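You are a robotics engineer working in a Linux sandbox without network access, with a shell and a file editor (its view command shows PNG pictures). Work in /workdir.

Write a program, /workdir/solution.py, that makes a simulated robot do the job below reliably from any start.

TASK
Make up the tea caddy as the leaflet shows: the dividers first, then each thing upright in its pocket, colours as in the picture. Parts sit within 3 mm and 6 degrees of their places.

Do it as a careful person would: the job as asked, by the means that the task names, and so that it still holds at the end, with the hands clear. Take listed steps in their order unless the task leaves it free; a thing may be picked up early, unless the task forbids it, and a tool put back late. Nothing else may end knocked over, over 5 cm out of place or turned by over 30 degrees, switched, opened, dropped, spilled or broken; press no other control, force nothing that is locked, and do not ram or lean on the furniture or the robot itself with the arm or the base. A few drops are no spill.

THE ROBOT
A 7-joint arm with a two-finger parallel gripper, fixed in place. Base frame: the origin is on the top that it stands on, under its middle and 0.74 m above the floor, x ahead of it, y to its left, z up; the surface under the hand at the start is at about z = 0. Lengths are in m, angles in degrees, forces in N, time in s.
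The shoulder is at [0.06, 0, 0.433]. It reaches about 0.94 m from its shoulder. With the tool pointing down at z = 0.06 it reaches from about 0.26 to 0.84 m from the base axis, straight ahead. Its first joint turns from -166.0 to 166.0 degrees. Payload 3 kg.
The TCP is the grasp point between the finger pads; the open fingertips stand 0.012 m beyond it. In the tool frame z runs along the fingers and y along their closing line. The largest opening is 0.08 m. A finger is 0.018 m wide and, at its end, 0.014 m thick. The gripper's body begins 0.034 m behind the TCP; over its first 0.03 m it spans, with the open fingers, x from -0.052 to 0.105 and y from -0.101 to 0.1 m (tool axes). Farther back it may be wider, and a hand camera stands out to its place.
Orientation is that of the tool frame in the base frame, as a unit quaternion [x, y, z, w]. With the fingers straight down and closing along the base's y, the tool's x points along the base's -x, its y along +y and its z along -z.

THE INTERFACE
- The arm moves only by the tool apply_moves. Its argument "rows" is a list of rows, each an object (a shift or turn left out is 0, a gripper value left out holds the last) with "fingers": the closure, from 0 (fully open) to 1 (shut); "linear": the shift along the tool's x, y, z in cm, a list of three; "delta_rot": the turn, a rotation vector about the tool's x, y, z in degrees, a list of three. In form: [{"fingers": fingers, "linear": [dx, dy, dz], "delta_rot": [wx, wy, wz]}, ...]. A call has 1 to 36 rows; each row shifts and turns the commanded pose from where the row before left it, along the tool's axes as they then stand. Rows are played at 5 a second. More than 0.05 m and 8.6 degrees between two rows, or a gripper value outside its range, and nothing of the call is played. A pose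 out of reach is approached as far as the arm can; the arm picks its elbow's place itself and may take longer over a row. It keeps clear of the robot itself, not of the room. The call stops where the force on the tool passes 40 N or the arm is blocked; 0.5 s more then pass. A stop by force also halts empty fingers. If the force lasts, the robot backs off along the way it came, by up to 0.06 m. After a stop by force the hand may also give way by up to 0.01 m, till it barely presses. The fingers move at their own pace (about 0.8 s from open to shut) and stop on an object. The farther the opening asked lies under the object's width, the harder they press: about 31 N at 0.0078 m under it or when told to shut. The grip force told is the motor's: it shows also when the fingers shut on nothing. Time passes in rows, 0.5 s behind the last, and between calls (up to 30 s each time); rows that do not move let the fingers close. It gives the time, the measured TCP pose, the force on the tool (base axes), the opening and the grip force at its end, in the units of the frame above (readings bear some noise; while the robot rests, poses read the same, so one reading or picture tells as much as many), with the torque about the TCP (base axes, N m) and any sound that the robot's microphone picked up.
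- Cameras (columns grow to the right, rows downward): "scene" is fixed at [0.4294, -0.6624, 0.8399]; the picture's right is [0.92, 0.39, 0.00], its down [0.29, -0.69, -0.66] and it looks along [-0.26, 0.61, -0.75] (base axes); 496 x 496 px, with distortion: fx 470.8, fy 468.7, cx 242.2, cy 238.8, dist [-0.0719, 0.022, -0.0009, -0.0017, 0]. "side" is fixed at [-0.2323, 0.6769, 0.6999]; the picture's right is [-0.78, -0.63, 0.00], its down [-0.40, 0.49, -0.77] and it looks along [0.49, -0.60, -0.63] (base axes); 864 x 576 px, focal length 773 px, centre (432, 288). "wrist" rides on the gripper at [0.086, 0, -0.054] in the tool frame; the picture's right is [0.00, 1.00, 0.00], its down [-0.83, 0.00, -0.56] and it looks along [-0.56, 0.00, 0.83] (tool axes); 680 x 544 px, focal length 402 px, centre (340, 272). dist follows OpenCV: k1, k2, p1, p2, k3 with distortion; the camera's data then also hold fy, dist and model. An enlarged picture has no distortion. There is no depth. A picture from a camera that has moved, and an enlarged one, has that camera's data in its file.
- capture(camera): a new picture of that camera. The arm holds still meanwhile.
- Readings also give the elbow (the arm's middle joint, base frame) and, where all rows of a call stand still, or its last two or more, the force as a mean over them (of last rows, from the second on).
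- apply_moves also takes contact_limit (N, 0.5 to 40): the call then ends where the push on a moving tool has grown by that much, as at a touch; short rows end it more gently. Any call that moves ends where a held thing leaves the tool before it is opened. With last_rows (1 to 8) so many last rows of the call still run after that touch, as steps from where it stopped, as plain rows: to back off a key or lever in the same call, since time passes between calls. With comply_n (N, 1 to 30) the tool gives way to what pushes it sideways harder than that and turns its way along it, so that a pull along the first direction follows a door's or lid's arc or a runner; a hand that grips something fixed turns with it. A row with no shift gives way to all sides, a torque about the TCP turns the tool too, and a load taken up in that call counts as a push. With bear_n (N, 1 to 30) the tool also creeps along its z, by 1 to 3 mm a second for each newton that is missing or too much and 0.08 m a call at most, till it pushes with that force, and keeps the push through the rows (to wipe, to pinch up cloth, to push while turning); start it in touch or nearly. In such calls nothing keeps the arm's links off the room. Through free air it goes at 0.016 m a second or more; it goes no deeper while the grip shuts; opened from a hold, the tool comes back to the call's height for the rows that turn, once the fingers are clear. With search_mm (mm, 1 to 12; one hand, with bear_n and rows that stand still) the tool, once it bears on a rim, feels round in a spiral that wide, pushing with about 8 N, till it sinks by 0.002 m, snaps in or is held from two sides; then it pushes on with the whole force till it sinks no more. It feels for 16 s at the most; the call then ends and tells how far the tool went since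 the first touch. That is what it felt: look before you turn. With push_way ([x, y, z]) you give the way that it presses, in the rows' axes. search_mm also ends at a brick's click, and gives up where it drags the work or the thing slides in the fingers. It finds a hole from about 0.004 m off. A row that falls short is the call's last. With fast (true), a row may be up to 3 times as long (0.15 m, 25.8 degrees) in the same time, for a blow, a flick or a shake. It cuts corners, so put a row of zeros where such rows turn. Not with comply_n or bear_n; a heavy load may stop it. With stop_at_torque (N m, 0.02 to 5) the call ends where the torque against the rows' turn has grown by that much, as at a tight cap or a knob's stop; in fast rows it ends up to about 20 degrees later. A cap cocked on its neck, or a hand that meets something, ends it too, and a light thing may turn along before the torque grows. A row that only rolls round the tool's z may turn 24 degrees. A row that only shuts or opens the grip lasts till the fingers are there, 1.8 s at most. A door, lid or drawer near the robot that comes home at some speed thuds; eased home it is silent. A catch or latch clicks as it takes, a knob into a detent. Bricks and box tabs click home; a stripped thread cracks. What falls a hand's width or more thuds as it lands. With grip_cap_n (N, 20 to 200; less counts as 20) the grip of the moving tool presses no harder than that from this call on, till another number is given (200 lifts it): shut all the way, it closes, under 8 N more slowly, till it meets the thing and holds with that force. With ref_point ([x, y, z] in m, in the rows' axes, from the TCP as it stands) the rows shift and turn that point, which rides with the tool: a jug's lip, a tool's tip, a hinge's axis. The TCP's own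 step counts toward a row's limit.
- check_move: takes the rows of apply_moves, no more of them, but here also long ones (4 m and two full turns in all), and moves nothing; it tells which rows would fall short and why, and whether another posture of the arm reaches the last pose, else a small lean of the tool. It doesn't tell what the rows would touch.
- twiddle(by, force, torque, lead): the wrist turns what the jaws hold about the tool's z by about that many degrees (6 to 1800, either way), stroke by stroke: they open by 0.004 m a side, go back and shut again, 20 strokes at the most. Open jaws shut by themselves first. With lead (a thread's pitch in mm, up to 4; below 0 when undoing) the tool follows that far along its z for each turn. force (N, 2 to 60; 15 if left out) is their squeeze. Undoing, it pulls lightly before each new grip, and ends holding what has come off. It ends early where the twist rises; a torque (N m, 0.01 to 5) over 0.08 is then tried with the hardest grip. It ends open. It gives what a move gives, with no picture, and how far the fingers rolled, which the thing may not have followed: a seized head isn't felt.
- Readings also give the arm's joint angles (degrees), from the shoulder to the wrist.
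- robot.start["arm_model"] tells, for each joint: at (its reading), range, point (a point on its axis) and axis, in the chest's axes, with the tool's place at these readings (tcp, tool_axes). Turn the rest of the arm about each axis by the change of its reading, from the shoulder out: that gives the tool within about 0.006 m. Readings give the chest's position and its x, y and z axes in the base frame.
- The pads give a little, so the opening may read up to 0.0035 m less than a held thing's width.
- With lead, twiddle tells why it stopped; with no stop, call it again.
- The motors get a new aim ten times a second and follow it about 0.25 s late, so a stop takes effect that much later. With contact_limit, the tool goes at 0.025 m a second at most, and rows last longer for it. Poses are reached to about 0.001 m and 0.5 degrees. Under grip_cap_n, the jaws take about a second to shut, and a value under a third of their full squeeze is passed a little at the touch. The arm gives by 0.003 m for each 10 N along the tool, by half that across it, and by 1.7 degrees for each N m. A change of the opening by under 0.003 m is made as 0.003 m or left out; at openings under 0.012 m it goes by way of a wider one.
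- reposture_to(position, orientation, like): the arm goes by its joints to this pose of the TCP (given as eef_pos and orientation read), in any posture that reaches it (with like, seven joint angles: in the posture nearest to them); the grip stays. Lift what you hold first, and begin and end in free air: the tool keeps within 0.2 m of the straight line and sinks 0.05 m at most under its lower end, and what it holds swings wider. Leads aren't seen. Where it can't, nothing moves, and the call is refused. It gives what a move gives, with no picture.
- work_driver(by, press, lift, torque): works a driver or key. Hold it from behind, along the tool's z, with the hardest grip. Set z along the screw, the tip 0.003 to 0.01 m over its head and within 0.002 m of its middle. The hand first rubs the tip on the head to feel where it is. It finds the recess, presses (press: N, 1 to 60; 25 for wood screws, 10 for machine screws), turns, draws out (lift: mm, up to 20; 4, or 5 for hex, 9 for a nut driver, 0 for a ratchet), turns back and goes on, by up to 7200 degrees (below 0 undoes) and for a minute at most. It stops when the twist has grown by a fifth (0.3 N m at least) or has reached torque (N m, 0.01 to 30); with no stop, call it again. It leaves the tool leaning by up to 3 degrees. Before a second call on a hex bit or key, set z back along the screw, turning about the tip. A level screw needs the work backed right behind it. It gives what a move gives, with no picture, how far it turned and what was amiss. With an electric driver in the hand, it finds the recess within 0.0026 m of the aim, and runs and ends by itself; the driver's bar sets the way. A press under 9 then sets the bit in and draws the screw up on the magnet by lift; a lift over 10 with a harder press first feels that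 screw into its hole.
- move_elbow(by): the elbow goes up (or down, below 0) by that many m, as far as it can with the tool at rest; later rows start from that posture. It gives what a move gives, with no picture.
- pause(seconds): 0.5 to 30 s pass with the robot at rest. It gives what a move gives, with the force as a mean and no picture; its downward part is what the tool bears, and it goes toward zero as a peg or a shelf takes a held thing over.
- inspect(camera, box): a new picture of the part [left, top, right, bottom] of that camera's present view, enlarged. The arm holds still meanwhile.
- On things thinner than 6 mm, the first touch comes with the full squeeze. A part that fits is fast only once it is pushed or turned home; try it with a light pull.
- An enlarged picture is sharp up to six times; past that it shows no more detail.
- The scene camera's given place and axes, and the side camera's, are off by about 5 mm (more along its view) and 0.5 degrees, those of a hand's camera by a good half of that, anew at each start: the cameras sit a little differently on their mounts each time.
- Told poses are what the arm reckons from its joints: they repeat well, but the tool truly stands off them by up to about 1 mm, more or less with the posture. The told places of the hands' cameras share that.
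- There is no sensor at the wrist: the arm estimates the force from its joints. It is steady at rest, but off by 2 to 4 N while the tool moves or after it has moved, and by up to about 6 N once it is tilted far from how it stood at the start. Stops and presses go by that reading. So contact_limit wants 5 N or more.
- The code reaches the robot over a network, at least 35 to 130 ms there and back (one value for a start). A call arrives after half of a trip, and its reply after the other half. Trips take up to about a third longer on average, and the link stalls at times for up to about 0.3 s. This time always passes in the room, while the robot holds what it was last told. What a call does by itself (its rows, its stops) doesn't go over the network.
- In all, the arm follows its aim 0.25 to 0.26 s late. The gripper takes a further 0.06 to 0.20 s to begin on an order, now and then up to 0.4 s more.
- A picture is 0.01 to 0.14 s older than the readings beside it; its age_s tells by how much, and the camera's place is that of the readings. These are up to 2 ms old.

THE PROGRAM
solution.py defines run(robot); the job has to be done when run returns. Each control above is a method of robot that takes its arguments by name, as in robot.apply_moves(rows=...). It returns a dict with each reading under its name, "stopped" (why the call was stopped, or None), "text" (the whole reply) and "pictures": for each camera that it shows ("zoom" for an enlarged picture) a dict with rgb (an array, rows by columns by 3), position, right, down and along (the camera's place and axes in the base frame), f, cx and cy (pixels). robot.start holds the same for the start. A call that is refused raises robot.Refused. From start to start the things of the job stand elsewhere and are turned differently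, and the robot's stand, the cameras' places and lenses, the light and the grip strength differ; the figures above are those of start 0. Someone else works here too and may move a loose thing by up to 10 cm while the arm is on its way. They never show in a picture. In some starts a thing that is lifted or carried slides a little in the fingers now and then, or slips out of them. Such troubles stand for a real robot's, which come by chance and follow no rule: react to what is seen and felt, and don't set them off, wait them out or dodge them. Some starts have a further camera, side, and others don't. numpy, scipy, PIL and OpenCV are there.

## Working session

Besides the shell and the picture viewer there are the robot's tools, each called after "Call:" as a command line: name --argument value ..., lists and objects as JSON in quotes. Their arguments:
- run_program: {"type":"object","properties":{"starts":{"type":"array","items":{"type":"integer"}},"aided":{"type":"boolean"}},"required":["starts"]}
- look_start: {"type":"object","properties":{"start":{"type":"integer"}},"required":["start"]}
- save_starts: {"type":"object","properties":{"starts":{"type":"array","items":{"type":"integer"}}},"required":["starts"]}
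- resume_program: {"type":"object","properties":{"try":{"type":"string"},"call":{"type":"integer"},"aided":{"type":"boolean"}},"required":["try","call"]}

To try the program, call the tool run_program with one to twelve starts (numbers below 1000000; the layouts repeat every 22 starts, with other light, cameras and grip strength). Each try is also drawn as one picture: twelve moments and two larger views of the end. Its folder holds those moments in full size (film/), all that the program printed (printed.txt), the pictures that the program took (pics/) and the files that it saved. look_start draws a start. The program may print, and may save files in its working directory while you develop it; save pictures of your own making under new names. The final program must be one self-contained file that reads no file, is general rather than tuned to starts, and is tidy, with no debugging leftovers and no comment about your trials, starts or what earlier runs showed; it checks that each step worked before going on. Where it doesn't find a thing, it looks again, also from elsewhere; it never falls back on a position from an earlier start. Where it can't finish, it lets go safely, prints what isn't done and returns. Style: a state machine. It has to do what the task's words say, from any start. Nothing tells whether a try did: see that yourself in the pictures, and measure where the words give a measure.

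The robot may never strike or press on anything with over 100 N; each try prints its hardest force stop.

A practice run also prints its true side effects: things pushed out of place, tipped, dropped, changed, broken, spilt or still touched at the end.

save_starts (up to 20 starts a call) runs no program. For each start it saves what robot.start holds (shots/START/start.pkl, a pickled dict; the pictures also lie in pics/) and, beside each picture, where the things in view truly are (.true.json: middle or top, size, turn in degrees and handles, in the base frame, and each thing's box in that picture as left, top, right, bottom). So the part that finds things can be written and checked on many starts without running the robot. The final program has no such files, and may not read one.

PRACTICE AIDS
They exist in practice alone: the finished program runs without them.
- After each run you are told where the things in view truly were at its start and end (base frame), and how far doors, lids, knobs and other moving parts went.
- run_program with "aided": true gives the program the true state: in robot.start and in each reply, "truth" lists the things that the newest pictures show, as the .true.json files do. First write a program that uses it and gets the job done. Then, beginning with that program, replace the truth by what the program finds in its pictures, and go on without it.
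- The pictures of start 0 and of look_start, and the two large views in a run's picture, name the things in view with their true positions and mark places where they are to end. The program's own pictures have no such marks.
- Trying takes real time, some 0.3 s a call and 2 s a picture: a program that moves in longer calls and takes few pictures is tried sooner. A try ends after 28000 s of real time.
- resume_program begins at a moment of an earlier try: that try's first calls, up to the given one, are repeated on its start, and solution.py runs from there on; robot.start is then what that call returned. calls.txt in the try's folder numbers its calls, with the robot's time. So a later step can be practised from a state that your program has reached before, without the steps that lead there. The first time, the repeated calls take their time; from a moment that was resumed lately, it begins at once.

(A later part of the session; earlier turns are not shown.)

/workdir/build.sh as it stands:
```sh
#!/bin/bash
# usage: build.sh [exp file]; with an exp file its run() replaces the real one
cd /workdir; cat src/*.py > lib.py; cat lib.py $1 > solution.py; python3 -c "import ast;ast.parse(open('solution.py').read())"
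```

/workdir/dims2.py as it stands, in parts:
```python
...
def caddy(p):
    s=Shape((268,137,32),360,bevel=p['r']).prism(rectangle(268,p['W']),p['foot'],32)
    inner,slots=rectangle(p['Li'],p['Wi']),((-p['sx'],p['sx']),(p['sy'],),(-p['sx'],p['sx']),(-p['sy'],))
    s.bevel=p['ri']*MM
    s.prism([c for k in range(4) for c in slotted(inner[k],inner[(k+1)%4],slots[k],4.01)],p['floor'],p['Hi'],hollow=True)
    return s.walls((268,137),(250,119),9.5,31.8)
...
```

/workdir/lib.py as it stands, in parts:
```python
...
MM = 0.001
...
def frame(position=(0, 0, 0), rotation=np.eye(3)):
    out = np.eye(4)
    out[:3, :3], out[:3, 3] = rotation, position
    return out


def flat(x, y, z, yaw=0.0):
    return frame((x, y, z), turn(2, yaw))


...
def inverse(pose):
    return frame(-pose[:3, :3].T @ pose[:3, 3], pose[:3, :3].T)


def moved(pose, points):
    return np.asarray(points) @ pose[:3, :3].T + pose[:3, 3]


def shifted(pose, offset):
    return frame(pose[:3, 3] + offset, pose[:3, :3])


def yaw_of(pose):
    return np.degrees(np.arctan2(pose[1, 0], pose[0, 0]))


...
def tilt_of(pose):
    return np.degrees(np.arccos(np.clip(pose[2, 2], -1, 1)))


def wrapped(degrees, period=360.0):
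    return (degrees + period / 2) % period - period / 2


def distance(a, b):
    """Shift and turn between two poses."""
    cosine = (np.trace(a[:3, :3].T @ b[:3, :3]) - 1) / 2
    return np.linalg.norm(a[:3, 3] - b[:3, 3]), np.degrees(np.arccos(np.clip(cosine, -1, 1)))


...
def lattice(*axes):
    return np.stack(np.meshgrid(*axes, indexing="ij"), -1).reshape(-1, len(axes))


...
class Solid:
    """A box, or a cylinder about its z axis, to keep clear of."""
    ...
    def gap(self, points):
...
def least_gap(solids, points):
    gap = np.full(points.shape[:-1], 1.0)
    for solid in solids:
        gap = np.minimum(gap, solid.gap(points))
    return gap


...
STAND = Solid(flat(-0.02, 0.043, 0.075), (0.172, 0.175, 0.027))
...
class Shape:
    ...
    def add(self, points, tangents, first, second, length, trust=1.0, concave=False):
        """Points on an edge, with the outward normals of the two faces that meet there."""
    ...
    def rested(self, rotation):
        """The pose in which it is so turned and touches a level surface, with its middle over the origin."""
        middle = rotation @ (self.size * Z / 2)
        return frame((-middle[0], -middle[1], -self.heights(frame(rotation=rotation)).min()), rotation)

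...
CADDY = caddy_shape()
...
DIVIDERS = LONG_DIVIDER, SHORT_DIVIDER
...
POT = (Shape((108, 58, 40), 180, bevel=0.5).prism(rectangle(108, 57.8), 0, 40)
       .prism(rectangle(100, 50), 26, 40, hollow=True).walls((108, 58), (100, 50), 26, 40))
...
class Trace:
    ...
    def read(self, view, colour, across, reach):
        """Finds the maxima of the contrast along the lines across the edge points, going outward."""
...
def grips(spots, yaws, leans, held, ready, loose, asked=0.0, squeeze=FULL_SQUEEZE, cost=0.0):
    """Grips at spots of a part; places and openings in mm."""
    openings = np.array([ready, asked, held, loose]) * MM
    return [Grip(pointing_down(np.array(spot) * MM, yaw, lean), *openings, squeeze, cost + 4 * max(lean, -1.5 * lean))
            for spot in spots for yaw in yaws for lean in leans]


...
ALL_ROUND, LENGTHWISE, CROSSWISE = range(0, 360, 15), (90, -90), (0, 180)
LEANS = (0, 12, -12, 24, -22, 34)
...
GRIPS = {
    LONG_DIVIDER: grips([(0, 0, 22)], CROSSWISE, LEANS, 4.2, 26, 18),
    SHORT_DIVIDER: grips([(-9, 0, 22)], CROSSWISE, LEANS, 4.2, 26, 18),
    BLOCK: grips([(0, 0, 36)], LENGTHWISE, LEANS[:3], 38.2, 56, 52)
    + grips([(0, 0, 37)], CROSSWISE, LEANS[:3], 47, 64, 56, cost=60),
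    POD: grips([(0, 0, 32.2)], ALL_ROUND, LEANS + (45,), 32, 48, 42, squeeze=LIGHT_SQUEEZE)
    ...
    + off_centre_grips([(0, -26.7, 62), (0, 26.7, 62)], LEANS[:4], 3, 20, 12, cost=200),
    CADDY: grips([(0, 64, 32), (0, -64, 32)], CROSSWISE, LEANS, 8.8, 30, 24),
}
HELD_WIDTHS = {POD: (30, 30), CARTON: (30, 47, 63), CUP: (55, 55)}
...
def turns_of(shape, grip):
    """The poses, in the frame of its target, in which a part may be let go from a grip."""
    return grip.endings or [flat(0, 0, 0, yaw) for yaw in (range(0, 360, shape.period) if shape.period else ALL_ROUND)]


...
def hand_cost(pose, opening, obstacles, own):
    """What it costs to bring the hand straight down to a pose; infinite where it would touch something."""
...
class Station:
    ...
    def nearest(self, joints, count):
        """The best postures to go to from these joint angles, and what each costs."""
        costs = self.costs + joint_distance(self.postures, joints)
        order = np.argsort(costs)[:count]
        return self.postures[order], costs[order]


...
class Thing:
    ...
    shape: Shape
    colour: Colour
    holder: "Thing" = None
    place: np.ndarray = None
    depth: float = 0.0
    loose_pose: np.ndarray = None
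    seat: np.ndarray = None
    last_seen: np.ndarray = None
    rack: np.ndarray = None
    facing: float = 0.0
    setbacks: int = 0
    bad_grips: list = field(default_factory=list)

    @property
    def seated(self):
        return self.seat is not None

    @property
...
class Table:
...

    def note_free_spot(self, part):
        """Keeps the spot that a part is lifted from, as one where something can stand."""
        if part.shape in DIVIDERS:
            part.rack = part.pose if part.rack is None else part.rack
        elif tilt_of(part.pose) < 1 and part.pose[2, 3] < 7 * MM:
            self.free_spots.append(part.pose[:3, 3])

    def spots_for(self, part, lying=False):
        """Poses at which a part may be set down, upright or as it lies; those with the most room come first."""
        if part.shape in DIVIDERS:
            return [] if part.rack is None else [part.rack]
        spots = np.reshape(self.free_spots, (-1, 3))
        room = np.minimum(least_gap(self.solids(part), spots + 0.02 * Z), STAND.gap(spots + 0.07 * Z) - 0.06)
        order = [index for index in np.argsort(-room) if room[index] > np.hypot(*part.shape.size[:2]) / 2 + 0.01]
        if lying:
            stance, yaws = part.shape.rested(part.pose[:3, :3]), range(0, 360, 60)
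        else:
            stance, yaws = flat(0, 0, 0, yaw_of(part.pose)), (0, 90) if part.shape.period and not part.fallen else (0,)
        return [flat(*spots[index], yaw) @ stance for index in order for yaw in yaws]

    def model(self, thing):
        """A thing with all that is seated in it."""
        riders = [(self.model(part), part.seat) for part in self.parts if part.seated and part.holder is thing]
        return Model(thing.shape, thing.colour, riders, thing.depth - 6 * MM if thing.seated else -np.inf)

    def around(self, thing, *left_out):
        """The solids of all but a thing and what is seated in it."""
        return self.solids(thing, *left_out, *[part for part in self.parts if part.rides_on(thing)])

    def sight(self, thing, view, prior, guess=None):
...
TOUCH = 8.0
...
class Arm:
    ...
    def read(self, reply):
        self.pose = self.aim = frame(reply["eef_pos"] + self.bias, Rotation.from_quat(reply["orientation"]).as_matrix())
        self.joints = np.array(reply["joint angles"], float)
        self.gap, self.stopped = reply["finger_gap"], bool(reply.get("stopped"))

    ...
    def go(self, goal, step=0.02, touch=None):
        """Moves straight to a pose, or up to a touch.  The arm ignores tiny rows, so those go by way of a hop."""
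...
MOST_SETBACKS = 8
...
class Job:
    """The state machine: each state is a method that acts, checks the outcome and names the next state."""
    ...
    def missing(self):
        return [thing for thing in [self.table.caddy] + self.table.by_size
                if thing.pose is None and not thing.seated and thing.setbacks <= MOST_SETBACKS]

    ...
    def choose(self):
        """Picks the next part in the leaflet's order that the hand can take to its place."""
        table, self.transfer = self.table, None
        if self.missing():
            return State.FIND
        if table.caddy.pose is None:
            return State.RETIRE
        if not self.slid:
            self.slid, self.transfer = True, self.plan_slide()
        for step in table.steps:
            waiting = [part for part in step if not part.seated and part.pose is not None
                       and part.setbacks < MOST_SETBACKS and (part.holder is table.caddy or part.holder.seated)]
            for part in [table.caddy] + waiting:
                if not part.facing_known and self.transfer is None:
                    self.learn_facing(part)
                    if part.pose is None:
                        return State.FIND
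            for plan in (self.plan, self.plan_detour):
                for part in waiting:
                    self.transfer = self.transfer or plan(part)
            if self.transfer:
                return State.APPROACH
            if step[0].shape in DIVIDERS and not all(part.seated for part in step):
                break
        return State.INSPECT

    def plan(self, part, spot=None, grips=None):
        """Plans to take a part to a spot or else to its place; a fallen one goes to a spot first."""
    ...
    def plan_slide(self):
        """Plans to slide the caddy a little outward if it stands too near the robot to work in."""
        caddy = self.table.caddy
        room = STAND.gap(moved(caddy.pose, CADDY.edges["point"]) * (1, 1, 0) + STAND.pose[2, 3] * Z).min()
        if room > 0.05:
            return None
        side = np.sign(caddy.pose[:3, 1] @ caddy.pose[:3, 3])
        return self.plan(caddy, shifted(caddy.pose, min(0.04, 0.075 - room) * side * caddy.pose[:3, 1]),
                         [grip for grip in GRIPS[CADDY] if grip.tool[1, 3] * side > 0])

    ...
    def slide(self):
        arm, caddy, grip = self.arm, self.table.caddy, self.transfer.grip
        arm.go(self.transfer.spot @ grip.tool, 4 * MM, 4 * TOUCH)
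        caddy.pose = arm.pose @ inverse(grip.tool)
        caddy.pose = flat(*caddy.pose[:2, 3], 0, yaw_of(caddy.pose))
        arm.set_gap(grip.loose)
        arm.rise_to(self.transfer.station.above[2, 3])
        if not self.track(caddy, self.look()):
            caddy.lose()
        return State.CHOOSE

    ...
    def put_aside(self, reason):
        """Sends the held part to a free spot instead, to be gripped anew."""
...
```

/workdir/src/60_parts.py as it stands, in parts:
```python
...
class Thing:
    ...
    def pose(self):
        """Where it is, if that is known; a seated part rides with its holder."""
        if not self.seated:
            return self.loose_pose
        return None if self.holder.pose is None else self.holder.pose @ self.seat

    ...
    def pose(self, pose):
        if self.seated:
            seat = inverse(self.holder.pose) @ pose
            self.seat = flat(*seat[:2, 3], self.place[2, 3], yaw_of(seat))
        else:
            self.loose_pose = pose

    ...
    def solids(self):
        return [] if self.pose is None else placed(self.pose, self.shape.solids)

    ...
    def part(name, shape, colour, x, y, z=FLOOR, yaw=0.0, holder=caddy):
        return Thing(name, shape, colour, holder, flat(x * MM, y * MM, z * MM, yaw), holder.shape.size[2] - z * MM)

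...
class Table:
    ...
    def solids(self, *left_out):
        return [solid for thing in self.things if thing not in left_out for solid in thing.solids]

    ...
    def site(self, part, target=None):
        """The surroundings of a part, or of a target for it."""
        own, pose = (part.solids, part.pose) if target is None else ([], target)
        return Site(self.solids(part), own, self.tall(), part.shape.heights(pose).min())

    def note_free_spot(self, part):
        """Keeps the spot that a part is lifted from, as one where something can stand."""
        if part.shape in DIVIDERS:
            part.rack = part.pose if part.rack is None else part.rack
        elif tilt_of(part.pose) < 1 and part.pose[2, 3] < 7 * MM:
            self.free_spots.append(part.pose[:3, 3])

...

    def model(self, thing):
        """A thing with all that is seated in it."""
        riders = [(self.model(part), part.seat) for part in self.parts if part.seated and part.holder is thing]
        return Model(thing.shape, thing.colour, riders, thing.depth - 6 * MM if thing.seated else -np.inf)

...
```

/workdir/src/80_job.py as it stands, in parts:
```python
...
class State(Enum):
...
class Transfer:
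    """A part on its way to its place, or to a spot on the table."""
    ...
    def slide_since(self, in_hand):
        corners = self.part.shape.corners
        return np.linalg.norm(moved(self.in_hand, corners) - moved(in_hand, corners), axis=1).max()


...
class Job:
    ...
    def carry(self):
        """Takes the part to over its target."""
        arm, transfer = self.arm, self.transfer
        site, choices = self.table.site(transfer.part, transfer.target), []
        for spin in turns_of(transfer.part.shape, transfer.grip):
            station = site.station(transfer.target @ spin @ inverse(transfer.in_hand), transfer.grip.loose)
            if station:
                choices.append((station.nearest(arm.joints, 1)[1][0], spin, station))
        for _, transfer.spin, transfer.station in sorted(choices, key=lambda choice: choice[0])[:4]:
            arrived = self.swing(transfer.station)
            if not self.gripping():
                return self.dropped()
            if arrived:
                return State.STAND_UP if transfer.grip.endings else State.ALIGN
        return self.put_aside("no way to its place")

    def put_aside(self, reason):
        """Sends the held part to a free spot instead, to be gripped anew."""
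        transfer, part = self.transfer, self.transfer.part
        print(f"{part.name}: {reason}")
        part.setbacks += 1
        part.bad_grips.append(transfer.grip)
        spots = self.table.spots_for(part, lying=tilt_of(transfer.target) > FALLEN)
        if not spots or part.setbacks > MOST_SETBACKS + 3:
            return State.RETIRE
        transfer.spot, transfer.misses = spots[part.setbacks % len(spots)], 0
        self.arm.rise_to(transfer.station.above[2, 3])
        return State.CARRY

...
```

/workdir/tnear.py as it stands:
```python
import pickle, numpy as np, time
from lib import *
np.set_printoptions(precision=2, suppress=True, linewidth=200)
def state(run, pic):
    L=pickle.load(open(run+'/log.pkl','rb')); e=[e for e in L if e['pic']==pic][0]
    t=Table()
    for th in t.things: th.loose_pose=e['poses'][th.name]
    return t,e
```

```bash
cd /workdir; sed -n 2,21p runs/044_start419/printed.txt | cut -c1-120; grep "caddy sup\|^INSERT\|circle\|inserted" runs/044_start419/printed.txt | cut -c1-150 | head -80
```

```text
   mount [ 0.81 -2.04  5.25 -0.12 -0.41 -0.  ]
   caddy [287.19  43.78  -1.12] -85.1 facing 13.8
   leaflet [461.3   16.49  -1.16] -89.6 
   tub [ 293.26 -490.71    0.  ] -0.3 
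   long divider [389.6  352.96   2.2 ] 89.9 
   left divider [339.29 417.78   3.69] -89.8 facing 0.7
   right divider [289.47 418.77   2.09] -90.0 facing 0.4
   pod block [209.27 415.7    1.9 ] 90.0 
   purple pod [ 240.69 -359.15    3.29] 0.0 
   gold pod [ 112.94 -305.84   -0.21] 0.0 
   teal pod [ 296.56 -365.47    2.97] 0.0 
   red carton [ 334.03 -297.34    3.67] -166.6 
   yellow carton [ 369.03 -161.63    3.86] -90.3 
   blue carton [ 369.   -225.18    3.8 ] 90.4 
   green carton [ 368.6  -352.87    4.9 ] -90.0 
   sugar pot [209.3  283.51   2.42] -90.0 
   lid [309.38 283.46   3.12] 90.0 
   left cup [ 271.71 -262.02    3.76] 0.0 
   right cup None  
CHOOSE  #23 t=35 cpu=28 
   p19 caddy sup [0.69 0.69] len 1193 moved [ 1.65  3.25 -0.69  0.03] err [ 0.82  1.01 -1.8 ] yaw -0.04 tilt 0.11/0
   p20 caddy sup [0.68 0.68] len 934 moved [-0.27  0.21 -0.36  0.  ] err [ 0.54  1.23 -2.16] yaw -0.04 tilt 0.11/0
INSERT long divider #62 t=114 cpu=33 
   circle 1.2 at 19.8 held [1.66 0.5  0.5  1.66] F [-2.2, 0.9, 0.8]
   inserted [ 0.1   0.3   0.65  0.04 -0.12  0.1 ] F [0.2, -0.2, 4.6]
   p24 caddy sup [0.67 0.67] len 1171 moved [0.09 0.01 0.22 0.01] err [ 0.64  1.24 -1.94] yaw -0.03 tilt 0.07/0
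   p31 caddy sup [0.68 0.68] len 1601 moved [ 0.83 -2.17  0.05 -0.01] err [ 1.5  -0.87 -1.89] yaw -0.04 tilt 0.18/0
   p32 caddy sup [0.77 0.77] len 1112 moved [ 0.04  0.41 -0.13  0.03] err [ 1.57 -0.46 -2.02] yaw -0.01 tilt 0.22/0
INSERT left divider #95 t=156 cpu=35 
   inserted [ 0.26  0.1   1.12 -0.08 -0.28  0.13] F [-1.4, -1.3, 1.5]
   p35 caddy sup [0.66 0.67] len 1649 moved [-0.34 -0.66  0.32  0.  ] err [ 1.19 -1.1  -1.7 ] yaw -0.00 tilt 0.22/0
   p41 caddy sup [0.68 0.68] len 1780 moved [-0.07 -1.38 -0.41 -0.09] err [ 1.13 -2.47 -2.12] yaw -0.10 tilt 0.27/0
   p42 caddy sup [0.67 0.67] len 1111 moved [-0.07  0.28 -0.38 -0.1 ] err [ 1.1  -2.19 -2.5 ] yaw -0.19 tilt 0.34/0
INSERT right divider #123 t=192 cpu=39 
   circle 1.2 at 19.8 held [1.19 2.31 2.31 1.2 ] F [-1.2, 2.0, 3.4]
   inserted [ 0.43  0.3   0.66  0.14 -0.33  0.04] F [-1.5, 0.6, 3.4]
   p46 caddy sup [0.72 0.72] len 1757 moved [-0.14 -0.15  0.49  0.1 ] err [ 0.91 -2.33 -2.01] yaw -0.10 tilt 0.28/0
   p52 caddy sup [0.7 0.7] len 1422 moved [0.04 0.93 0.2  0.12] err [ 0.98 -1.39 -1.81] yaw 0.02 tilt 0.33/0
   p53 caddy sup [0.65 0.65] len 954 moved [-0.07  0.11  0.01 -0.08] err [ 0.88 -1.3  -1.8 ] yaw -0.06 tilt 0.24/0
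INSERT pod block #155 t=232 cpu=43 
   inserted [ 0.53 -0.19  0.19  0.03 -0.12 -0.09] F [-2.8, 0.3, 0.5]
   p56 caddy sup [0.64 0.63] len 2333 moved [ 0.08 -0.29 -0.11  0.13] err [ 0.93 -1.55 -1.91] yaw 0.07 tilt 0.37/0
   p62 caddy sup [0.64 0.64] len 1898 moved [ 0.83 -0.88  0.03 -0.01] err [ 1.66 -2.41 -1.88] yaw 0.07 tilt 0.63/0
   p63 caddy sup [0.57 0.57] len 1423 moved [-0.38  0.7   0.25  0.08] err [ 1.3  -1.76 -1.63] yaw 0.14 tilt 0.48/0
INSERT purple pod #183 t=275 cpu=49 
   inserted [ 0.37  0.44 -0.22 -0.   -0.03 -0.16] F [-2.9, -1.2, 2.6]
   p66 caddy sup [0.63 0.63] len 2040 moved [ 0.74 -0.56 -0.53 -0.09] err [ 2.03 -2.27 -2.16] yaw 0.05 tilt 0.61/0
   p72 caddy sup [0.72 0.72] len 2089 moved [-0.38  0.11  0.39 -0.15] err [ 1.64 -2.14 -1.77] yaw -0.09 tilt 0.71/0
   p73 caddy sup [0.64 0.64] len 1505 moved [-0.05  0.31  0.02  0.  ] err [ 1.58 -1.84 -1.74] yaw -0.09 tilt 0.69/0
INSERT gold pod #210 t=316 cpu=56 
   inserted [ 0.46  0.03  0.42  0.14  0.02 -0.12] F [-1.3, -1.1, 8.2]
   p76 caddy sup [0.73 0.73] len 2551 moved [ 0.14 -0.57 -0.19  0.02] err [ 1.73 -2.39 -1.93] yaw -0.07 tilt 0.72/0
   p82 caddy sup [0.68 0.68] len 1801 moved [-0.49 -0.07 -0.21  0.1 ] err [ 1.26 -2.5  -2.14] yaw 0.03 tilt 0.57/0
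   p83 caddy sup [0.65 0.65] len 1341 moved [-0.2   0.61  0.25  0.08] err [ 1.1  -1.93 -1.89] yaw 0.11 tilt 0.39/0
INSERT teal pod #238 t=354 cpu=60 
   inserted [-0.19  0.38  0.01  0.2  -0.01  0.16] F [-1.9, -0.8, 2.5]
   p86 caddy sup [0.7 0.7] len 1985 moved [ 0.4  -0.48 -0.12 -0.09] err [ 1.45 -2.34 -2.01] yaw 0.02 tilt 0.65/0
   p92 caddy sup [0.3  0.63] len 1840 moved [-2.45  4.98 -0.15  0.14] err [-0.84  2.46 -2.16] yaw 0.16 tilt 0.18/0
   p93 caddy sup [0.57 0.56] len 1037 moved [ 0.21 -0.05 -0.02  0.03] err [-0.62  2.44 -2.18] yaw 0.20 tilt 0.21/0
INSERT red carton #266 t=392 cpu=63 
   inserted [ 0.41 -0.24 -0.21  0.16 -0.03  0.14] F [-1.4, 0.4, 2.3]
   p96 caddy sup [0.63 0.63] len 2039 moved [ 0.11  0.35  0.09 -0.04] err [-0.54  2.77 -2.08] yaw 0.16 tilt 0.14/0
   p102 caddy sup [0.55 0.55] len 1404 moved [ 1.57 -1.45 -0.14 -0.15] err [ 0.95  1.29 -2.23] yaw 0.00 tilt 0.26/0
   p103 caddy sup [0.64 0.64] len 1139 moved [-0.58 -0.11  0.17  0.02] err [ 0.36  1.24 -2.05] yaw 0.03 tilt 0.23/0
INSERT yellow carton #295 t=427 cpu=66 
   inserted [ 0.19  0.61  0.14  0.12  0.13 -0.02] F [-1.3, -0.2, 2.3]
   p106 caddy sup [0.59 0.59] len 2448 moved [ 0.62  0.01  0.35 -0.11] err [ 0.95  1.22 -1.7 ] yaw -0.08 tilt 0.35/0
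   p112 caddy sup [0.64 0.64] len 1310 moved [ 1.4  -2.05 -0.49  0.1 ] err [ 2.35 -0.75 -2.19] yaw 0.02 tilt 0.42/0
   p113 caddy sup [0.65 0.64] len 957 moved [-0.89  0.65 -0.03  0.05] err [ 1.48 -0.15 -2.22] yaw 0.07 tilt 0.29/0
   p114 caddy sup [0.66 0.66] len 967 moved [ 0.03  0.19 -0.17 -0.  ] err [ 1.5   0.04 -2.39] yaw 0.07 tilt 0.31/0
INSERT blue carton #326 t=466 cpu=69 
   inserted [ 0.27 -0.04 -0.48  0.11 -0.05  0.12] F [-0.3, 1.3, 3.4]
   p117 caddy sup [0.63 0.63] len 1073 moved [ 0.48 -0.58  0.16  0.01] err [ 1.98 -0.5  -2.23] yaw 0.08 tilt 0.35/0
   p123 caddy sup [0.64 0.64] len 1337 moved [-0.09  0.09  0.02 -0.06] err [ 1.9  -0.42 -2.22] yaw 0.02 tilt 0.31/0
   p124 caddy sup [0.68 0.68] len 1051 moved [-0.81  0.81  0.02  0.07] err [ 1.1   0.34 -2.19] yaw 0.08 tilt 0.26/0
   p125 caddy sup [0.66 0.66] len 1056 moved [ 0.03  0.19  0.36 -0.02] err [ 1.13  0.52 -1.83] yaw 0.07 tilt 0.26/0
INSERT green carton #358 t=504 cpu=72 
   circle 1.2 at 19.8 held [1.53 1.47 1.47 1.53] F [-0.7, -0.9, 4.2]
   inserted [-0.24 -0.21 -0.74 -0.4   0.06 -0.07] F [-0.7, 0.6, 1.9]
   p130 caddy sup [0.59 0.59] len 1393 moved [ 0.86  0.26 -0.01 -0.05] err [ 1.96  0.88 -1.85] yaw 0.01 tilt 0.46/0
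   p136 caddy sup [0.54 0.54] len 1749 moved [-1.45  1.24 -0.1   0.15] err [ 0.63  2.08 -1.94] yaw 0.17 tilt 0.16/0
   p137 caddy sup [0.63 0.63] len 776 moved [-0.35  0.44  0.15  0.03] err [ 0.23  2.46 -1.79] yaw 0.20 tilt 0.14/0
INSERT sugar pot #388 t=547 cpu=78 
   inserted [-0.14  0.11  0.05  0.06  0.01 -0.02] F [-0.7, 0.3, 0.3]
   p140 caddy sup [0.57 0.57] len 1776 moved [-0.39  0.27 -0.26  0.03] err [-0.1   2.77 -2.05] yaw 0.23 tilt 0.09/0
   p146 caddy sup [0.27 0.7 ] len 1656 moved [ 1.87 -4.98 -0.32 -0.19] err [ 1.71 -2.08 -2.37] yaw 0.03 tilt 0.56/0
   p147 caddy sup [0.53 0.54] len 1543 moved [-0.24  0.55  0.31  0.05] err [ 1.39 -1.56 -2.05] yaw 0.08 tilt 0.62/0
INSERT lid #416 t=590 cpu=84 
   inserted [ 0.41  0.8   0.48  0.09 -0.21 -0.06] F [-0.9, -1.2, 2.0]
   p150 caddy sup [0.61 0.61] len 2150 moved [ 0.44 -0.43  0.02 -0.02] err [ 1.9  -1.95 -2.03] yaw 0.06 tilt 0.60/0
   p156 caddy sup [0.5 0.5] len 1319 moved [-0.24  2.75  0.21  0.01] err [ 1.71  0.67 -1.82] yaw 0.08 tilt 0.11/0
   p157 caddy sup [0.51 0.51] len 1164 moved [-0.1  -0.25 -0.08 -0.06] err [ 1.57  0.38 -1.91] yaw 0.02 tilt 0.16/0
INSERT left cup #442 t=634 cpu=95 
   inserted [ 0.69  0.54  0.52 -0.09 -0.05 -0.11] F [0.9, -1.5, 2.1]
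   p160 caddy sup [0.48 0.48] len 1258 moved [ 0.04 -0.05 -0.03  0.04] err [ 1.65  0.36 -1.94] yaw 0.06 tilt 0.06/0
   p166 caddy sup [0.48 0.48] len 1458 moved [-0.43 -2.51  0.1   0.07] err [ 1.15 -2.05 -1.84] yaw 0.13 tilt 0.50/0
   p167 caddy sup [0.45 0.45] len 1089 moved [-0.24  0.69 -0.06 -0.01] err [ 0.92 -1.43 -1.9 ] yaw 0.12 tilt 0.26/0
INSERT right cup #468 t=676 cpu=106 
   inserted [ 0.26  0.13  0.64 -0.01  0.01 -0.15] F [0.3, -1.1, 3.0]
   p170 caddy sup [0.46 0.46] len 1429 moved [-0.08 -1.03  0.17  0.11] err [ 0.81 -2.39 -1.73] yaw 0.23 tilt 0.52/0
```

```bash
cd /workdir; python3 - <<'EOF'
p='src/60_parts.py'; s=open(p).read()
a=s.index('''            self.free_spots.append(part.pose[:3, 3])''')
b=s.index('''    def model(self, thing):''')
s=s[:a]+'''            self.free_spots.append(Solid(part.pose, part.shape.size / 2))

    def spots_for(self, part, lying=False):
        """Poses at which a part may be set down, upright or as it lies; the surely level, roomy ones come first."""
        def may_be_uneven(pose):
            return not lying and least_gap(self.free_spots, moved(pose, part.shape.corners)).max() > 12 * MM

        if part.shape in DIVIDERS:
            return [] if part.rack is None else [part.rack]
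        spots = np.reshape([spot.pose[:3, 3] for spot in self.free_spots], (-1, 3))
        room = np.minimum(least_gap(self.solids(part), spots + 0.02 * Z), STAND.gap(spots + 0.07 * Z) - 0.06)
        order = [index for index in np.argsort(-room) if room[index] > np.hypot(*part.shape.size[:2]) / 2 + 0.01]
        if lying:
            stance, yaws = part.shape.rested(part.pose[:3, :3]), range(0, 360, 60)
        else:
            stance, yaws = frame(), (0, 90) if part.shape.period and not part.fallen else (0,)
        return sorted((flat(*spots[index], yaw_of(self.free_spots[index].pose) + yaw) @ stance
                       for index in order for yaw in yaws), key=may_be_uneven)

'''+s[b:]
open(p,'w').write(s)
p='src/80_job.py'; s=open(p).read()
s=s.replace('''        for spin in turns_of(transfer.part.shape, transfer.grip):
            station = site.station(transfer.target @ spin @ inverse(transfer.in_hand), transfer.grip.loose)
            if station:
                choices.append((station.nearest(arm.joints, 1)[1][0], spin, station))
''','''        as_planned = transfer.slide_since(inverse(grip.tool)) < 2 * MM
        for spin in turns_of(transfer.part.shape, grip):
            station = (site.station(transfer.target @ spin @ inverse(transfer.in_hand), grip.loose)
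                       or as_planned and site.station(transfer.target @ spin @ grip.tool, grip.loose))
            if station:
                choices.append((station.nearest(arm.joints, 1)[1][0], spin, station))
''')
s=s.replace('''        """Takes the part to over its target."""
        arm, transfer = self.arm, self.transfer
''','''        """Takes the part to over its target."""
        arm, transfer, grip = self.arm, self.transfer, self.transfer.grip
''')
s=s.replace("return State.STAND_UP if transfer.grip.endings else State.ALIGN","return State.STAND_UP if grip.endings else State.ALIGN")
s=s.replace("spots[part.setbacks % len(spots)], 0","spots[(part.setbacks - 1) % len(spots)], 0")
open(p,'w').write(s)
EOF
./build.sh exp/trace.py; python3 - <<'EOF'
from tnear import *
t,e=state('runs/044_start413',125)
L=pickle.load(open('runs/044_start413/log.pkl','rb'))
first=[x for x in L if x['pic']==9][0]['poses']
pot=[p for p in t.parts if p.name=='sugar pot'][0]
for p in t.parts:
    if p.name in ('lid','left cup','right cup'): continue
    now=p.loose_pose; p.loose_pose=first[p.name]; t.note_free_spot(p); p.loose_pose=now
for s in t.spots_for(pot): print(s[:3,3]*1000, round(yaw_of(s)))
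target=t.caddy.pose@pot.place; site=t.site(pot,target)
g=[g for g in GRIPS[POT] if abs(tilt_of(g.tool)-168)<1 and distance(inverse(g.tool),e['in_hand'])[1]<3][0]
for spin in turns_of(POT,g):
    for tool in (inverse(e['in_hand']),g.tool):
        P=target@spin@tool
        print(hand_cost(P,g.loose,site.obstacles,site.own), site.station(P,g.loose) is not None)
print(Transfer(pot,g,None,in_hand=e['in_hand']).slide_since(inverse(g.tool)))
EOF
```

```text
[ 119.45 -392.18   -0.92] 137
[ 119.45 -392.18   -0.92] -133
[ 369.57 -322.89    3.14] 90
[ 369.57 -322.89    3.14] -180
[ 363.57 -405.98    2.88] -66
[ 363.57 -405.98    2.88] 24
[ 369.42 -259.04    3.31] 90
[ 369.42 -259.04    3.31] -180
inf False
88.87187437712649 True
80.58797088947108 False
78.74991704986161 False
0.0014414620172673953
```

```bash
cd /workdir; python3 - <<'EOF'
p='src/60_parts.py'; s=open(p).read()
s=s.replace('''        def may_be_uneven(pose):
            return not lying and least_gap(self.free_spots, moved(pose, part.shape.corners)).max() > 12 * MM
''','''        def overhang(pose):
            return 0 if lying else max(least_gap(self.free_spots, moved(pose, part.shape.corners)).max(), 12 * MM)
''').replace("key=may_be_uneven","key=overhang")
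open(p,'w').write(s)
EOF
./build.sh exp/trace.py; python3 - <<'EOF'
from tnear import *
t,e=state('runs/044_start413',125)
L=pickle.load(open('runs/044_start413/log.pkl','rb'))
first=[x for x in L if x['pic']==9][0]['poses']
pot=[p for p in t.parts if p.name=='sugar pot'][0]
print(t.spots_for(pot))
for p in t.parts:
    if p.name in ('lid','left cup','right cup'): continue
    now=p.loose_pose; p.loose_pose=first[p.name]; t.note_free_spot(p); p.loose_pose=now
for s in t.spots_for(pot): print(s[:3,3]*1000, round(yaw_of(s)))
print([ (x['pic'],x['poses']['sugar pot'][:3,3]*1000, yaw_of(x['poses']['sugar pot'])) for x in L if x['pic'] in (128,160,194)])
EOF
awk 'length>120' lib.py; rm -rf old/src_v11; cp -r src old/src_v11
```

```text
[]
[ 369.57 -322.89    3.14] 90
[ 369.57 -322.89    3.14] -180
[ 363.57 -405.98    2.88] 24
[ 119.45 -392.18   -0.92] -133
[ 369.42 -259.04    3.31] -180
[ 369.42 -259.04    3.31] 90
[ 363.57 -405.98    2.88] -66
[ 119.45 -392.18   -0.92] 137
[(128, array([ 119.7 , -393.17,   93.73]), np.float64(0.319771321353041)), (160, array([ 369.09, -323.88,   94.2 ]), np.float64(-179.10987769027753)), (194, array([ 369.4 , -324.56,    2.98]), np.float64(-89.88458147569389))]
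```

```bash
cd /workdir; grep -n "rack" src/*.py | grep -v track; python3 - <<'EOF'
p='src/60_parts.py'; s=open(p).read()
s=s.replace("    rack: np.ndarray = None\n","    home: np.ndarray = None\n")
a=s.index('''    def note_free_spot(self, part):''')
b=s.index('''    def model(self, thing):''')
s=s[:a]+'''    def note_free_spot(self, part):
        """Keeps the spot that a part is lifted from, as one where something can stand; a divider needs its rack."""
        if part.shape in DIVIDERS:
            part.home = part.pose if part.home is None else part.home
        elif tilt_of(part.pose) < 1 and part.pose[2, 3] < 7 * MM:
            part.home = part.pose
            self.free_spots.append(Solid(part.pose, part.shape.size / 2))

    def spots_for(self, part, lying=False):
        """Poses at which a part may be set down, upright or as it lies; the surely level, roomy ones come first."""
        def overhang(pose):
            return 0 if lying else max(least_gap(self.free_spots, moved(pose, part.shape.corners)).max(), 12 * MM)

        others, size = self.solids(part), part.shape.size
        homes = [] if part.home is None or lying or part.fallen else [part.home]
        homes = [home for home in homes if least_gap(others, moved(home, size * Z / 2)) > size[:2].min() / 2]
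        if part.shape in DIVIDERS:
            return homes
        spots = np.reshape([spot.pose[:3, 3] for spot in self.free_spots], (-1, 3))
        room = np.minimum(least_gap(others, spots + 0.02 * Z), STAND.gap(spots + 0.07 * Z) - 0.06)
        order = [index for index in np.argsort(-room) if room[index] > np.hypot(*size[:2]) / 2 + 0.01]
        if lying:
            stance, yaws = part.shape.rested(part.pose[:3, :3]), range(0, 360, 60)
        else:
            stance, yaws = frame(), (0, 90) if part.shape.period and not part.fallen else (0,)
        return homes + sorted((flat(*spots[index], yaw_of(self.free_spots[index].pose) + yaw) @ stance
                               for index in order for yaw in yaws), key=overhang)

'''+s[b:]
open(p,'w').write(s)
EOF
cat > exp/aside.py <<'EOF'

_count = {}
def _align(self, old=Job.align):
    tr = self.transfer; n = tr.part.name
    want = {'left divider': 1, 'pod block': 2, 'gold pod': 1, 'yellow carton': 2, 'sugar pot': 2, 'lid': 2, 'left cup': 1}.get(n, 0)
    if tr.spot is None and _count.get(n, 0) < want:
        _count[n] = _count.get(n, 0) + 1
        out = self.put_aside('forced')
        print('   aside to', tr.spot[:3, 3] * 1000, yaw_of(tr.spot), 'home', tr.part.home[:3, 3] * 1000)
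        return out
    return old(self)
Job.align = _align
EOF
cat exp/trace.py exp/aside.py > /tmp/e.py; ./build.sh /tmp/e.py; awk 'length>120' lib.py
```

```text
src/60_parts.py:21:    rack: np.ndarray = None
src/60_parts.py:158:            part.rack = part.pose if part.rack is None else part.rack
src/60_parts.py:168:            return [] if part.rack is None else [part.rack]
```

Call:
run_program --starts '[413,424]' --aided true

```text
start 413: the program ran to its end; ended at 91 s after 49 calls; force stops 0; side effects: none; picture: runs/045_start413/film.png
truly, at the start (base frame, m): tea caddy middle [0.272, -0.052, 0.016], turned -79.0 degrees; long divider middle [0.39, 0.255, 0.015], turned -90.0 degrees; sugar pot lid middle [0.31, 0.185, 0.018], turned -90.0 degrees; short divider middle [0.34, 0.32, 0.015], turned -90.0 degrees; short divider middle [0.29, 0.32, 0.015], turned -90.0 degrees; purple coffee pod middle [0.306, -0.468, 0.02], turned -78.0 degrees; gold coffee pod middle [0.384, -0.468, 0.02], turned 168.0 degrees; teal coffee pod middle [0.114, -0.471, 0.016], turned 157.0 degrees; sugar pot middle [0.21, 0.185, 0.024], turned -90.0 degrees; pod block middle [0.21, 0.317, 0.021], turned -90.0 degrees; tea cup middle [0.269, -0.258, 0.035], turned 24.0 degrees; tea cup middle [0.273, -0.36, 0.035], turned -90.0 degrees; mint tea carton middle [0.12, -0.392, 0.032], turned 137.0 degrees; breakfast tea carton middle [0.364, -0.406, 0.036], turned 114.0 degrees; camomile tea carton middle [0.37, -0.259, 0.036], turned -90.0 degrees; jasmine tea carton middle [0.37, -0.323, 0.036], turned -90.0 degrees
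truly, at the end (base frame, m): tea caddy middle [0.244, -0.041, 0.016], turned -79.0 degrees; long divider middle [0.39, 0.255, 0.015], turned -90.0 degrees; sugar pot lid middle [0.31, 0.185, 0.018], turned -90.0 degrees; short divider middle [0.34, 0.32, 0.015], turned -90.0 degrees; short divider middle [0.29, 0.32, 0.015], turned -90.0 degrees; purple coffee pod middle [0.306, -0.468, 0.02], turned -78.0 degrees; gold coffee pod middle [0.384, -0.468, 0.02], turned 168.0 degrees; teal coffee pod middle [0.114, -0.471, 0.016], turned 157.0 degrees; sugar pot middle [0.21, 0.185, 0.024], turned -90.0 degrees; pod block middle [0.21, 0.317, 0.021], turned -90.0 degrees; tea cup middle [0.269, -0.258, 0.035], turned 24.0 degrees; tea cup middle [0.273, -0.36, 0.035], turned -90.0 degrees; mint tea carton middle [0.12, -0.392, 0.032], turned 137.0 degrees; breakfast tea carton middle [0.364, -0.406, 0.036], turned 114.0 degrees; camomile tea carton middle [0.37, -0.259, 0.036], turned -90.0 degrees; jasmine tea carton middle [0.37, -0.323, 0.036], turned -90.0 degrees
                                                                                                                                                                                                                                                                                                                                                                                                                                                                                 
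                                                                                                                                                                                                                                                                                                                                                                                                                                                                                                                                                                                                                                                                                                                                                                                                                                                                                                                                                                                                                                                                                                                                                                                                                                                                                                                                                                                                                                                                                                                                                                                                                                                                                                                                                                                                                                                                                                                                                                                                                                                                               

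END calls 49 pics 14 t=91 cpu=30

start 424: the program ran to its end; ended at 1563 s after 1149 calls; force stops 0; side effects: none; picture: runs/045_start424/film.png
truly, at the start (base frame, m): tea caddy middle [0.261, -0.252, 0.016], turned -92.0 degrees; long divider middle [0.39, 0.055, 0.015], turned -90.0 degrees; sugar pot lid middle [0.31, -0.015, 0.018], turned -90.0 degrees; short divider middle [0.34, 0.12, 0.015], turned -90.0 degrees; short divider middle [0.29, 0.12, 0.015], turned -90.0 degrees; purple coffee pod middle [0.19, -0.555, 0.02], turned -90.0 degrees; gold coffee pod middle [0.19, -0.655, 0.02], turned -90.0 degrees; teal coffee pod middle [0.118, -0.678, 0.016], turned 148.0 degrees; sugar pot middle [0.21, -0.015, 0.024], turned -90.0 degrees; pod block middle [0.21, 0.117, 0.021], turned -90.0 degrees; tea cup middle [0.229, -0.449, 0.035], turned 92.0 degrees; tea cup middle [0.273, -0.56, 0.035], turned -90.0 degrees; mint tea carton middle [0.347, -0.644, 0.036], turned 22.0 degrees; breakfast tea carton middle [0.257, -0.629, 0.036], turned 69.0 degrees; camomile tea carton middle [0.37, -0.459, 0.036], turned -90.0 degrees; jasmine tea carton middle [0.37, -0.523, 0.036], turned -90.0 degrees
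truly, at the end (base frame, m): tea caddy middle [0.287, -0.252, 0.016], turned -92.0 degrees; long divider middle [0.294, -0.253, 0.021], turned -92.0 degrees; sugar pot lid middle [0.259, -0.251, 0.057], turned -92.0 degrees; short divider middle [0.289, -0.194, 0.021], turned -2.0 degrees; short divider middle [0.285, -0.31, 0.021], turned -2.0 degrees; purple coffee pod middle [0.32, -0.254, 0.044], turned -77.0 degrees; gold coffee pod middle [0.323, -0.219, 0.044], turned -2.0 degrees; teal coffee pod middle [0.321, -0.289, 0.044], turned -139.0 degrees; sugar pot middle [0.26, -0.251, 0.03], turned 88.0 degrees; pod block middle [0.321, -0.254, 0.027], turned 88.0 degrees; tea cup middle [0.263, -0.159, 0.041], turned -180.0 degrees; tea cup middle [0.257, -0.344, 0.041], turned -62.0 degrees; mint tea carton middle [0.319, -0.33, 0.042], turned -92.0 degrees; breakfast tea carton middle [0.325, -0.145, 0.042], turned 88.0 degrees; camomile tea carton middle [0.325, -0.177, 0.042], turned 88.0 degrees; jasmine tea carton middle [0.318, -0.361, 0.042], turned -92.0 degrees
                                                                                                                                                                                                                                                                                                                                                                                                                                                                           
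                                                                                                                                                                                                                                                                                                                                                                                                                                                                                                                                                                                                                                                                                                                                                                                                                                                                                                                                                                                                                                                                                                                                                                                                                                                                                                                                                                                                                                                                                                                                                                                                                                                                                                                                                                                                                                                                                                                                                                                                                                                                               

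END calls 1149 pics 441 t=1563 cpu=133
```

```bash
cd /workdir; sed -n '21,60p' runs/045_start413/printed.txt | grep -v "^ *$" | cut -c1-170; echo; grep "aside to\|^[a-z].*: \|spot$\|FINAL\|^FIND" runs/045_start424/printed.txt | cut -c1-130
```

```text
CHOOSE  #23 t=32 cpu=26 
   plan caddy grip [ 0. 64. 32.] yaw 180 lean 12 cost 205 spot
APPROACH caddy #23 t=32 cpu=26 
   p8 caddy sup [0.82 0.83] len 1165 moved [ 0.14  0.04  0.57 -0.07] err [-0.82 -0.43 -0.42] yaw -0.11 tilt 0.02/0
   p9 caddy sup [0.02 0.12] len 442 moved [0. 0. 0. 0.] err [ 27.18 -11.43  -0.42] yaw -0.11 tilt 0.02/0
caddy: not where it was
CHOOSE caddy #32 t=68 cpu=27 
FIND  #32 t=68 cpu=27 
CHOOSE  #40 t=79 cpu=29 
INSPECT  #40 t=79 cpu=29 
   p12 caddy sup [0.82 0.82] len 1958 moved [-0.22  0.17  0.06 -0.03] err [-1.1   0.74 -0.86] yaw 0.37 tilt 0.06/0
   p13 caddy sup [0.8 0.8] len 1765 moved [ 0.01  0.13 -0.04  0.05] err [-1.09  0.89 -0.9 ] yaw 0.42 tilt 0.07/0
   p14 caddy sup [0.77 0.76] len 1526 moved [ 0.55  0.1   0.03 -0.03] err [-0.54  0.98 -0.87] yaw 0.39 tilt 0.07/0
RETIRE  #49 t=91 cpu=30 
Not in place: long divider, left divider, right divider, pod block, purple pod, gold pod, teal pod, red carton, yellow carton, blue carton, green carton, sugar pot, lid, 
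FINAL BAD long divider 325.6 mm 11 deg tilt 0; left divider 309.4 mm 101 deg tilt 0; right divider 419.4 mm 101 deg tilt 0; pod block 358.0 mm 11 deg tilt 0; purple pod 4
END calls 49 pics 14 t=91 cpu=30

FIND  #23 t=30 cpu=24 
   plan caddy grip [ 0. 64. 32.] yaw 360 lean -0 cost 34 spot
left divider: forced
   aside to [339.94 120.32   3.79] -89.95830575529939 home [339.94 120.32   3.79]
pod block: forced
   aside to [209.4  117.97   3.18] 90.24207370904846 home [209.4  117.97   3.18]
pod block: forced
   aside to [209.56 118.11   3.31] 90.08290539137373 home [209.56 118.11   3.31]
gold pod: forced
   aside to [ 190.35 -654.2     3.33] -3.654874094334906e-07 home [ 190.35 -654.2     3.33]
yellow carton: forced
   aside to [ 371.63 -458.08    3.29] 90.36845248755372 home [ 371.63 -458.08    3.29]
yellow carton: forced
   aside to [ 190.35 -654.2     3.33] -3.654874094334906e-07 home [ 371.01 -460.63    3.41]
sugar pot: forced
   aside to [209.1  -13.89   3.28] -89.92031051165097 home [209.1  -13.89   3.28]
sugar pot: forced
   aside to [ 371.01 -460.63    3.41] -179.4244104563543 home [208.97 -14.33   2.68]
sugar pot: no way to its place
sugar pot: it does not go in
sugar pot: it does not go in
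sugar pot: no way to its place
sugar pot: it does not go in
lid: forced
   aside to [309.72 -15.06   3.54] 90.23502941080524 home [309.72 -15.06   3.54]
lid: forced
   aside to [310.3  -14.23   4.22] 90.05825652536845 home [310.3  -14.23   4.22]
left cup: forced
   aside to [ 230.25 -449.64    4.2 ] 0.07300374731589973 home [ 230.25 -449.64    4.2 ]
FINAL OK worst 1.9
```

```bash
cd /workdir; python3 - <<'EOF'
import pickle, numpy as np
from lib import *
np.set_printoptions(precision=1, suppress=True, linewidth=200)
L=pickle.load(open('runs/045_start424/log.pkl','rb'))
last=None
for x in L:
    if x['part']=='sugar pot' and x['poses']['sugar pot'] is not None:
        P=x['poses']['sugar pot']
        if last is None or np.linalg.norm(P[:2,3]-last[:2,3])>0.02 or abs(wrapped(yaw_of(P)-yaw_of(last),180))>20: print(x['pic'],x['call'],P[:3,3]*1000,round(yaw_of(P))); last=P
EOF
grep -n "sugar pot: \|stopped.*gap=0.07[34]\|plan sugar" runs/045_start424/printed.txt | cut -c1-140; ls runs/045_start424/film
```

```text
195 564 [210.2 -14.    2.6] -90
211 612 [ 370.5 -523.8   94.8] 0
285 765 [ 348.3 -644.    94.7] 112
325 850 [ 371.4 -459.9   94.6] -89
365 934 [ 370.1 -524.3   94.5] -89
375 962 [ 260.5 -252.3   94.9] 88
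394:   plan sugar pot grip [ 0.  0. 43.] yaw 270 lean -12 cost 385 
403:sugar pot: forced
410:   #587 apply_moves stopped: stopped in row 4: touch z=0.0466 F=[-1.4, 1.1, 1.0] gap=0.0736
415:   plan sugar pot grip [52.  0. 43.] yaw 270 lean -12 cost 573 
424:sugar pot: forced
427:sugar pot: no way to its place
509:sugar pot: it does not go in
558:sugar pot: it does not go in
561:sugar pot: no way to its place
609:sugar pot: it does not go in
620:   plan sugar pot grip [ 0.  0. 43.] yaw 90 lean 12 cost 166 
634:   #967 apply_moves stopped: stopped in row 11: touch z=0.0515 F=[-0.8, 1.1, 1.7] gap=0.0736
00_0s.png
01_59s.png
02_112s.png
03_164s.png
04_239s.png
05_376s.png
06_521s.png
07_800s.png
08_937s.png
09_1099s.png
10_1353s.png
11_1563s.png
```

```bash
cd /workdir; python3 - <<'EOF'
p='src/80_job.py'; s=open(p).read()
s=s.replace('''        if not self.slid:
            self.slid, self.transfer = True, self.plan_slide()
''','''        if not self.slid:
            self.transfer = self.plan_slide()
''')
s=s.replace('''                    self.transfer = self.transfer or plan(part)
            if self.transfer:
''','''                    self.transfer = self.transfer or plan(part)
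            if waiting and self.transfer is None:
                self.transfer = self.plan_slide()
            if self.transfer:
''')
s=s.replace('''        if room > 0.05:
            return None
''','''        if room > 0.05 or caddy.setbacks >= MOST_SETBACKS - 2:
            return None
''')
s=s.replace('''        arm.go(self.transfer.spot @ grip.tool, 4 * MM, 4 * TOUCH)
''','''        self.slid, caddy.setbacks = True, caddy.setbacks + 1
        arm.go(self.transfer.spot @ grip.tool, 4 * MM, 4 * TOUCH)
''')
open(p,'w').write(s)
p='src/50_plan.py'; s=open(p).read()
s=s.replace('''    CADDY: grips([(0, 64, 32), (0, -64, 32)], CROSSWISE, LEANS, 8.8, 30, 24),
''','''    CADDY: grips(lattice([0], [64, -64], [32]), CROSSWISE, LEANS, 8.8, 30, 24)
    + grips(lattice([80, -80], [64, -64], [32]), CROSSWISE, LEANS, 8.8, 30, 24, cost=400),
''')
open(p,'w').write(s)
EOF
cat > exp/pull.py <<'EOF'

_pulled = set()
def _choose(self, old=Job.choose):
    seated = sum(p.seated for p in self.table.parts); caddy = self.table.caddy
    if caddy.pose is not None and not self.missing() and seated in WHEN and seated not in _pulled:
        _pulled.add(seated); self.transfer = None
        side = np.sign(caddy.pose[:3, 1] @ caddy.pose[:3, 3])
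        room = STAND.gap(moved(caddy.pose, CADDY.edges["point"]) * (1, 1, 0) + STAND.pose[2, 3] * Z).min()
        for way in np.arange(room + 0.01, 0.02, -0.01):
            self.transfer = self.plan(caddy, shifted(caddy.pose, -way * side * caddy.pose[:3, 1]), [g for g in GRIPS[CADDY] if g.tool[1, 3] * side > 0])
            if self.transfer:
                caddy.setbacks = 0; print('   PULL by', way, 'room', room, self.transfer.grip.tool[:3, 3]); return State.APPROACH
        print('   PULL impossible')
    return old(self)
WHEN = (0, 4, 11)
Job.choose = _choose
EOF
cat exp/trace.py exp/pull.py > /tmp/e.py; ./build.sh /tmp/e.py; awk 'length>120' lib.py
```

```text
(no output)
```

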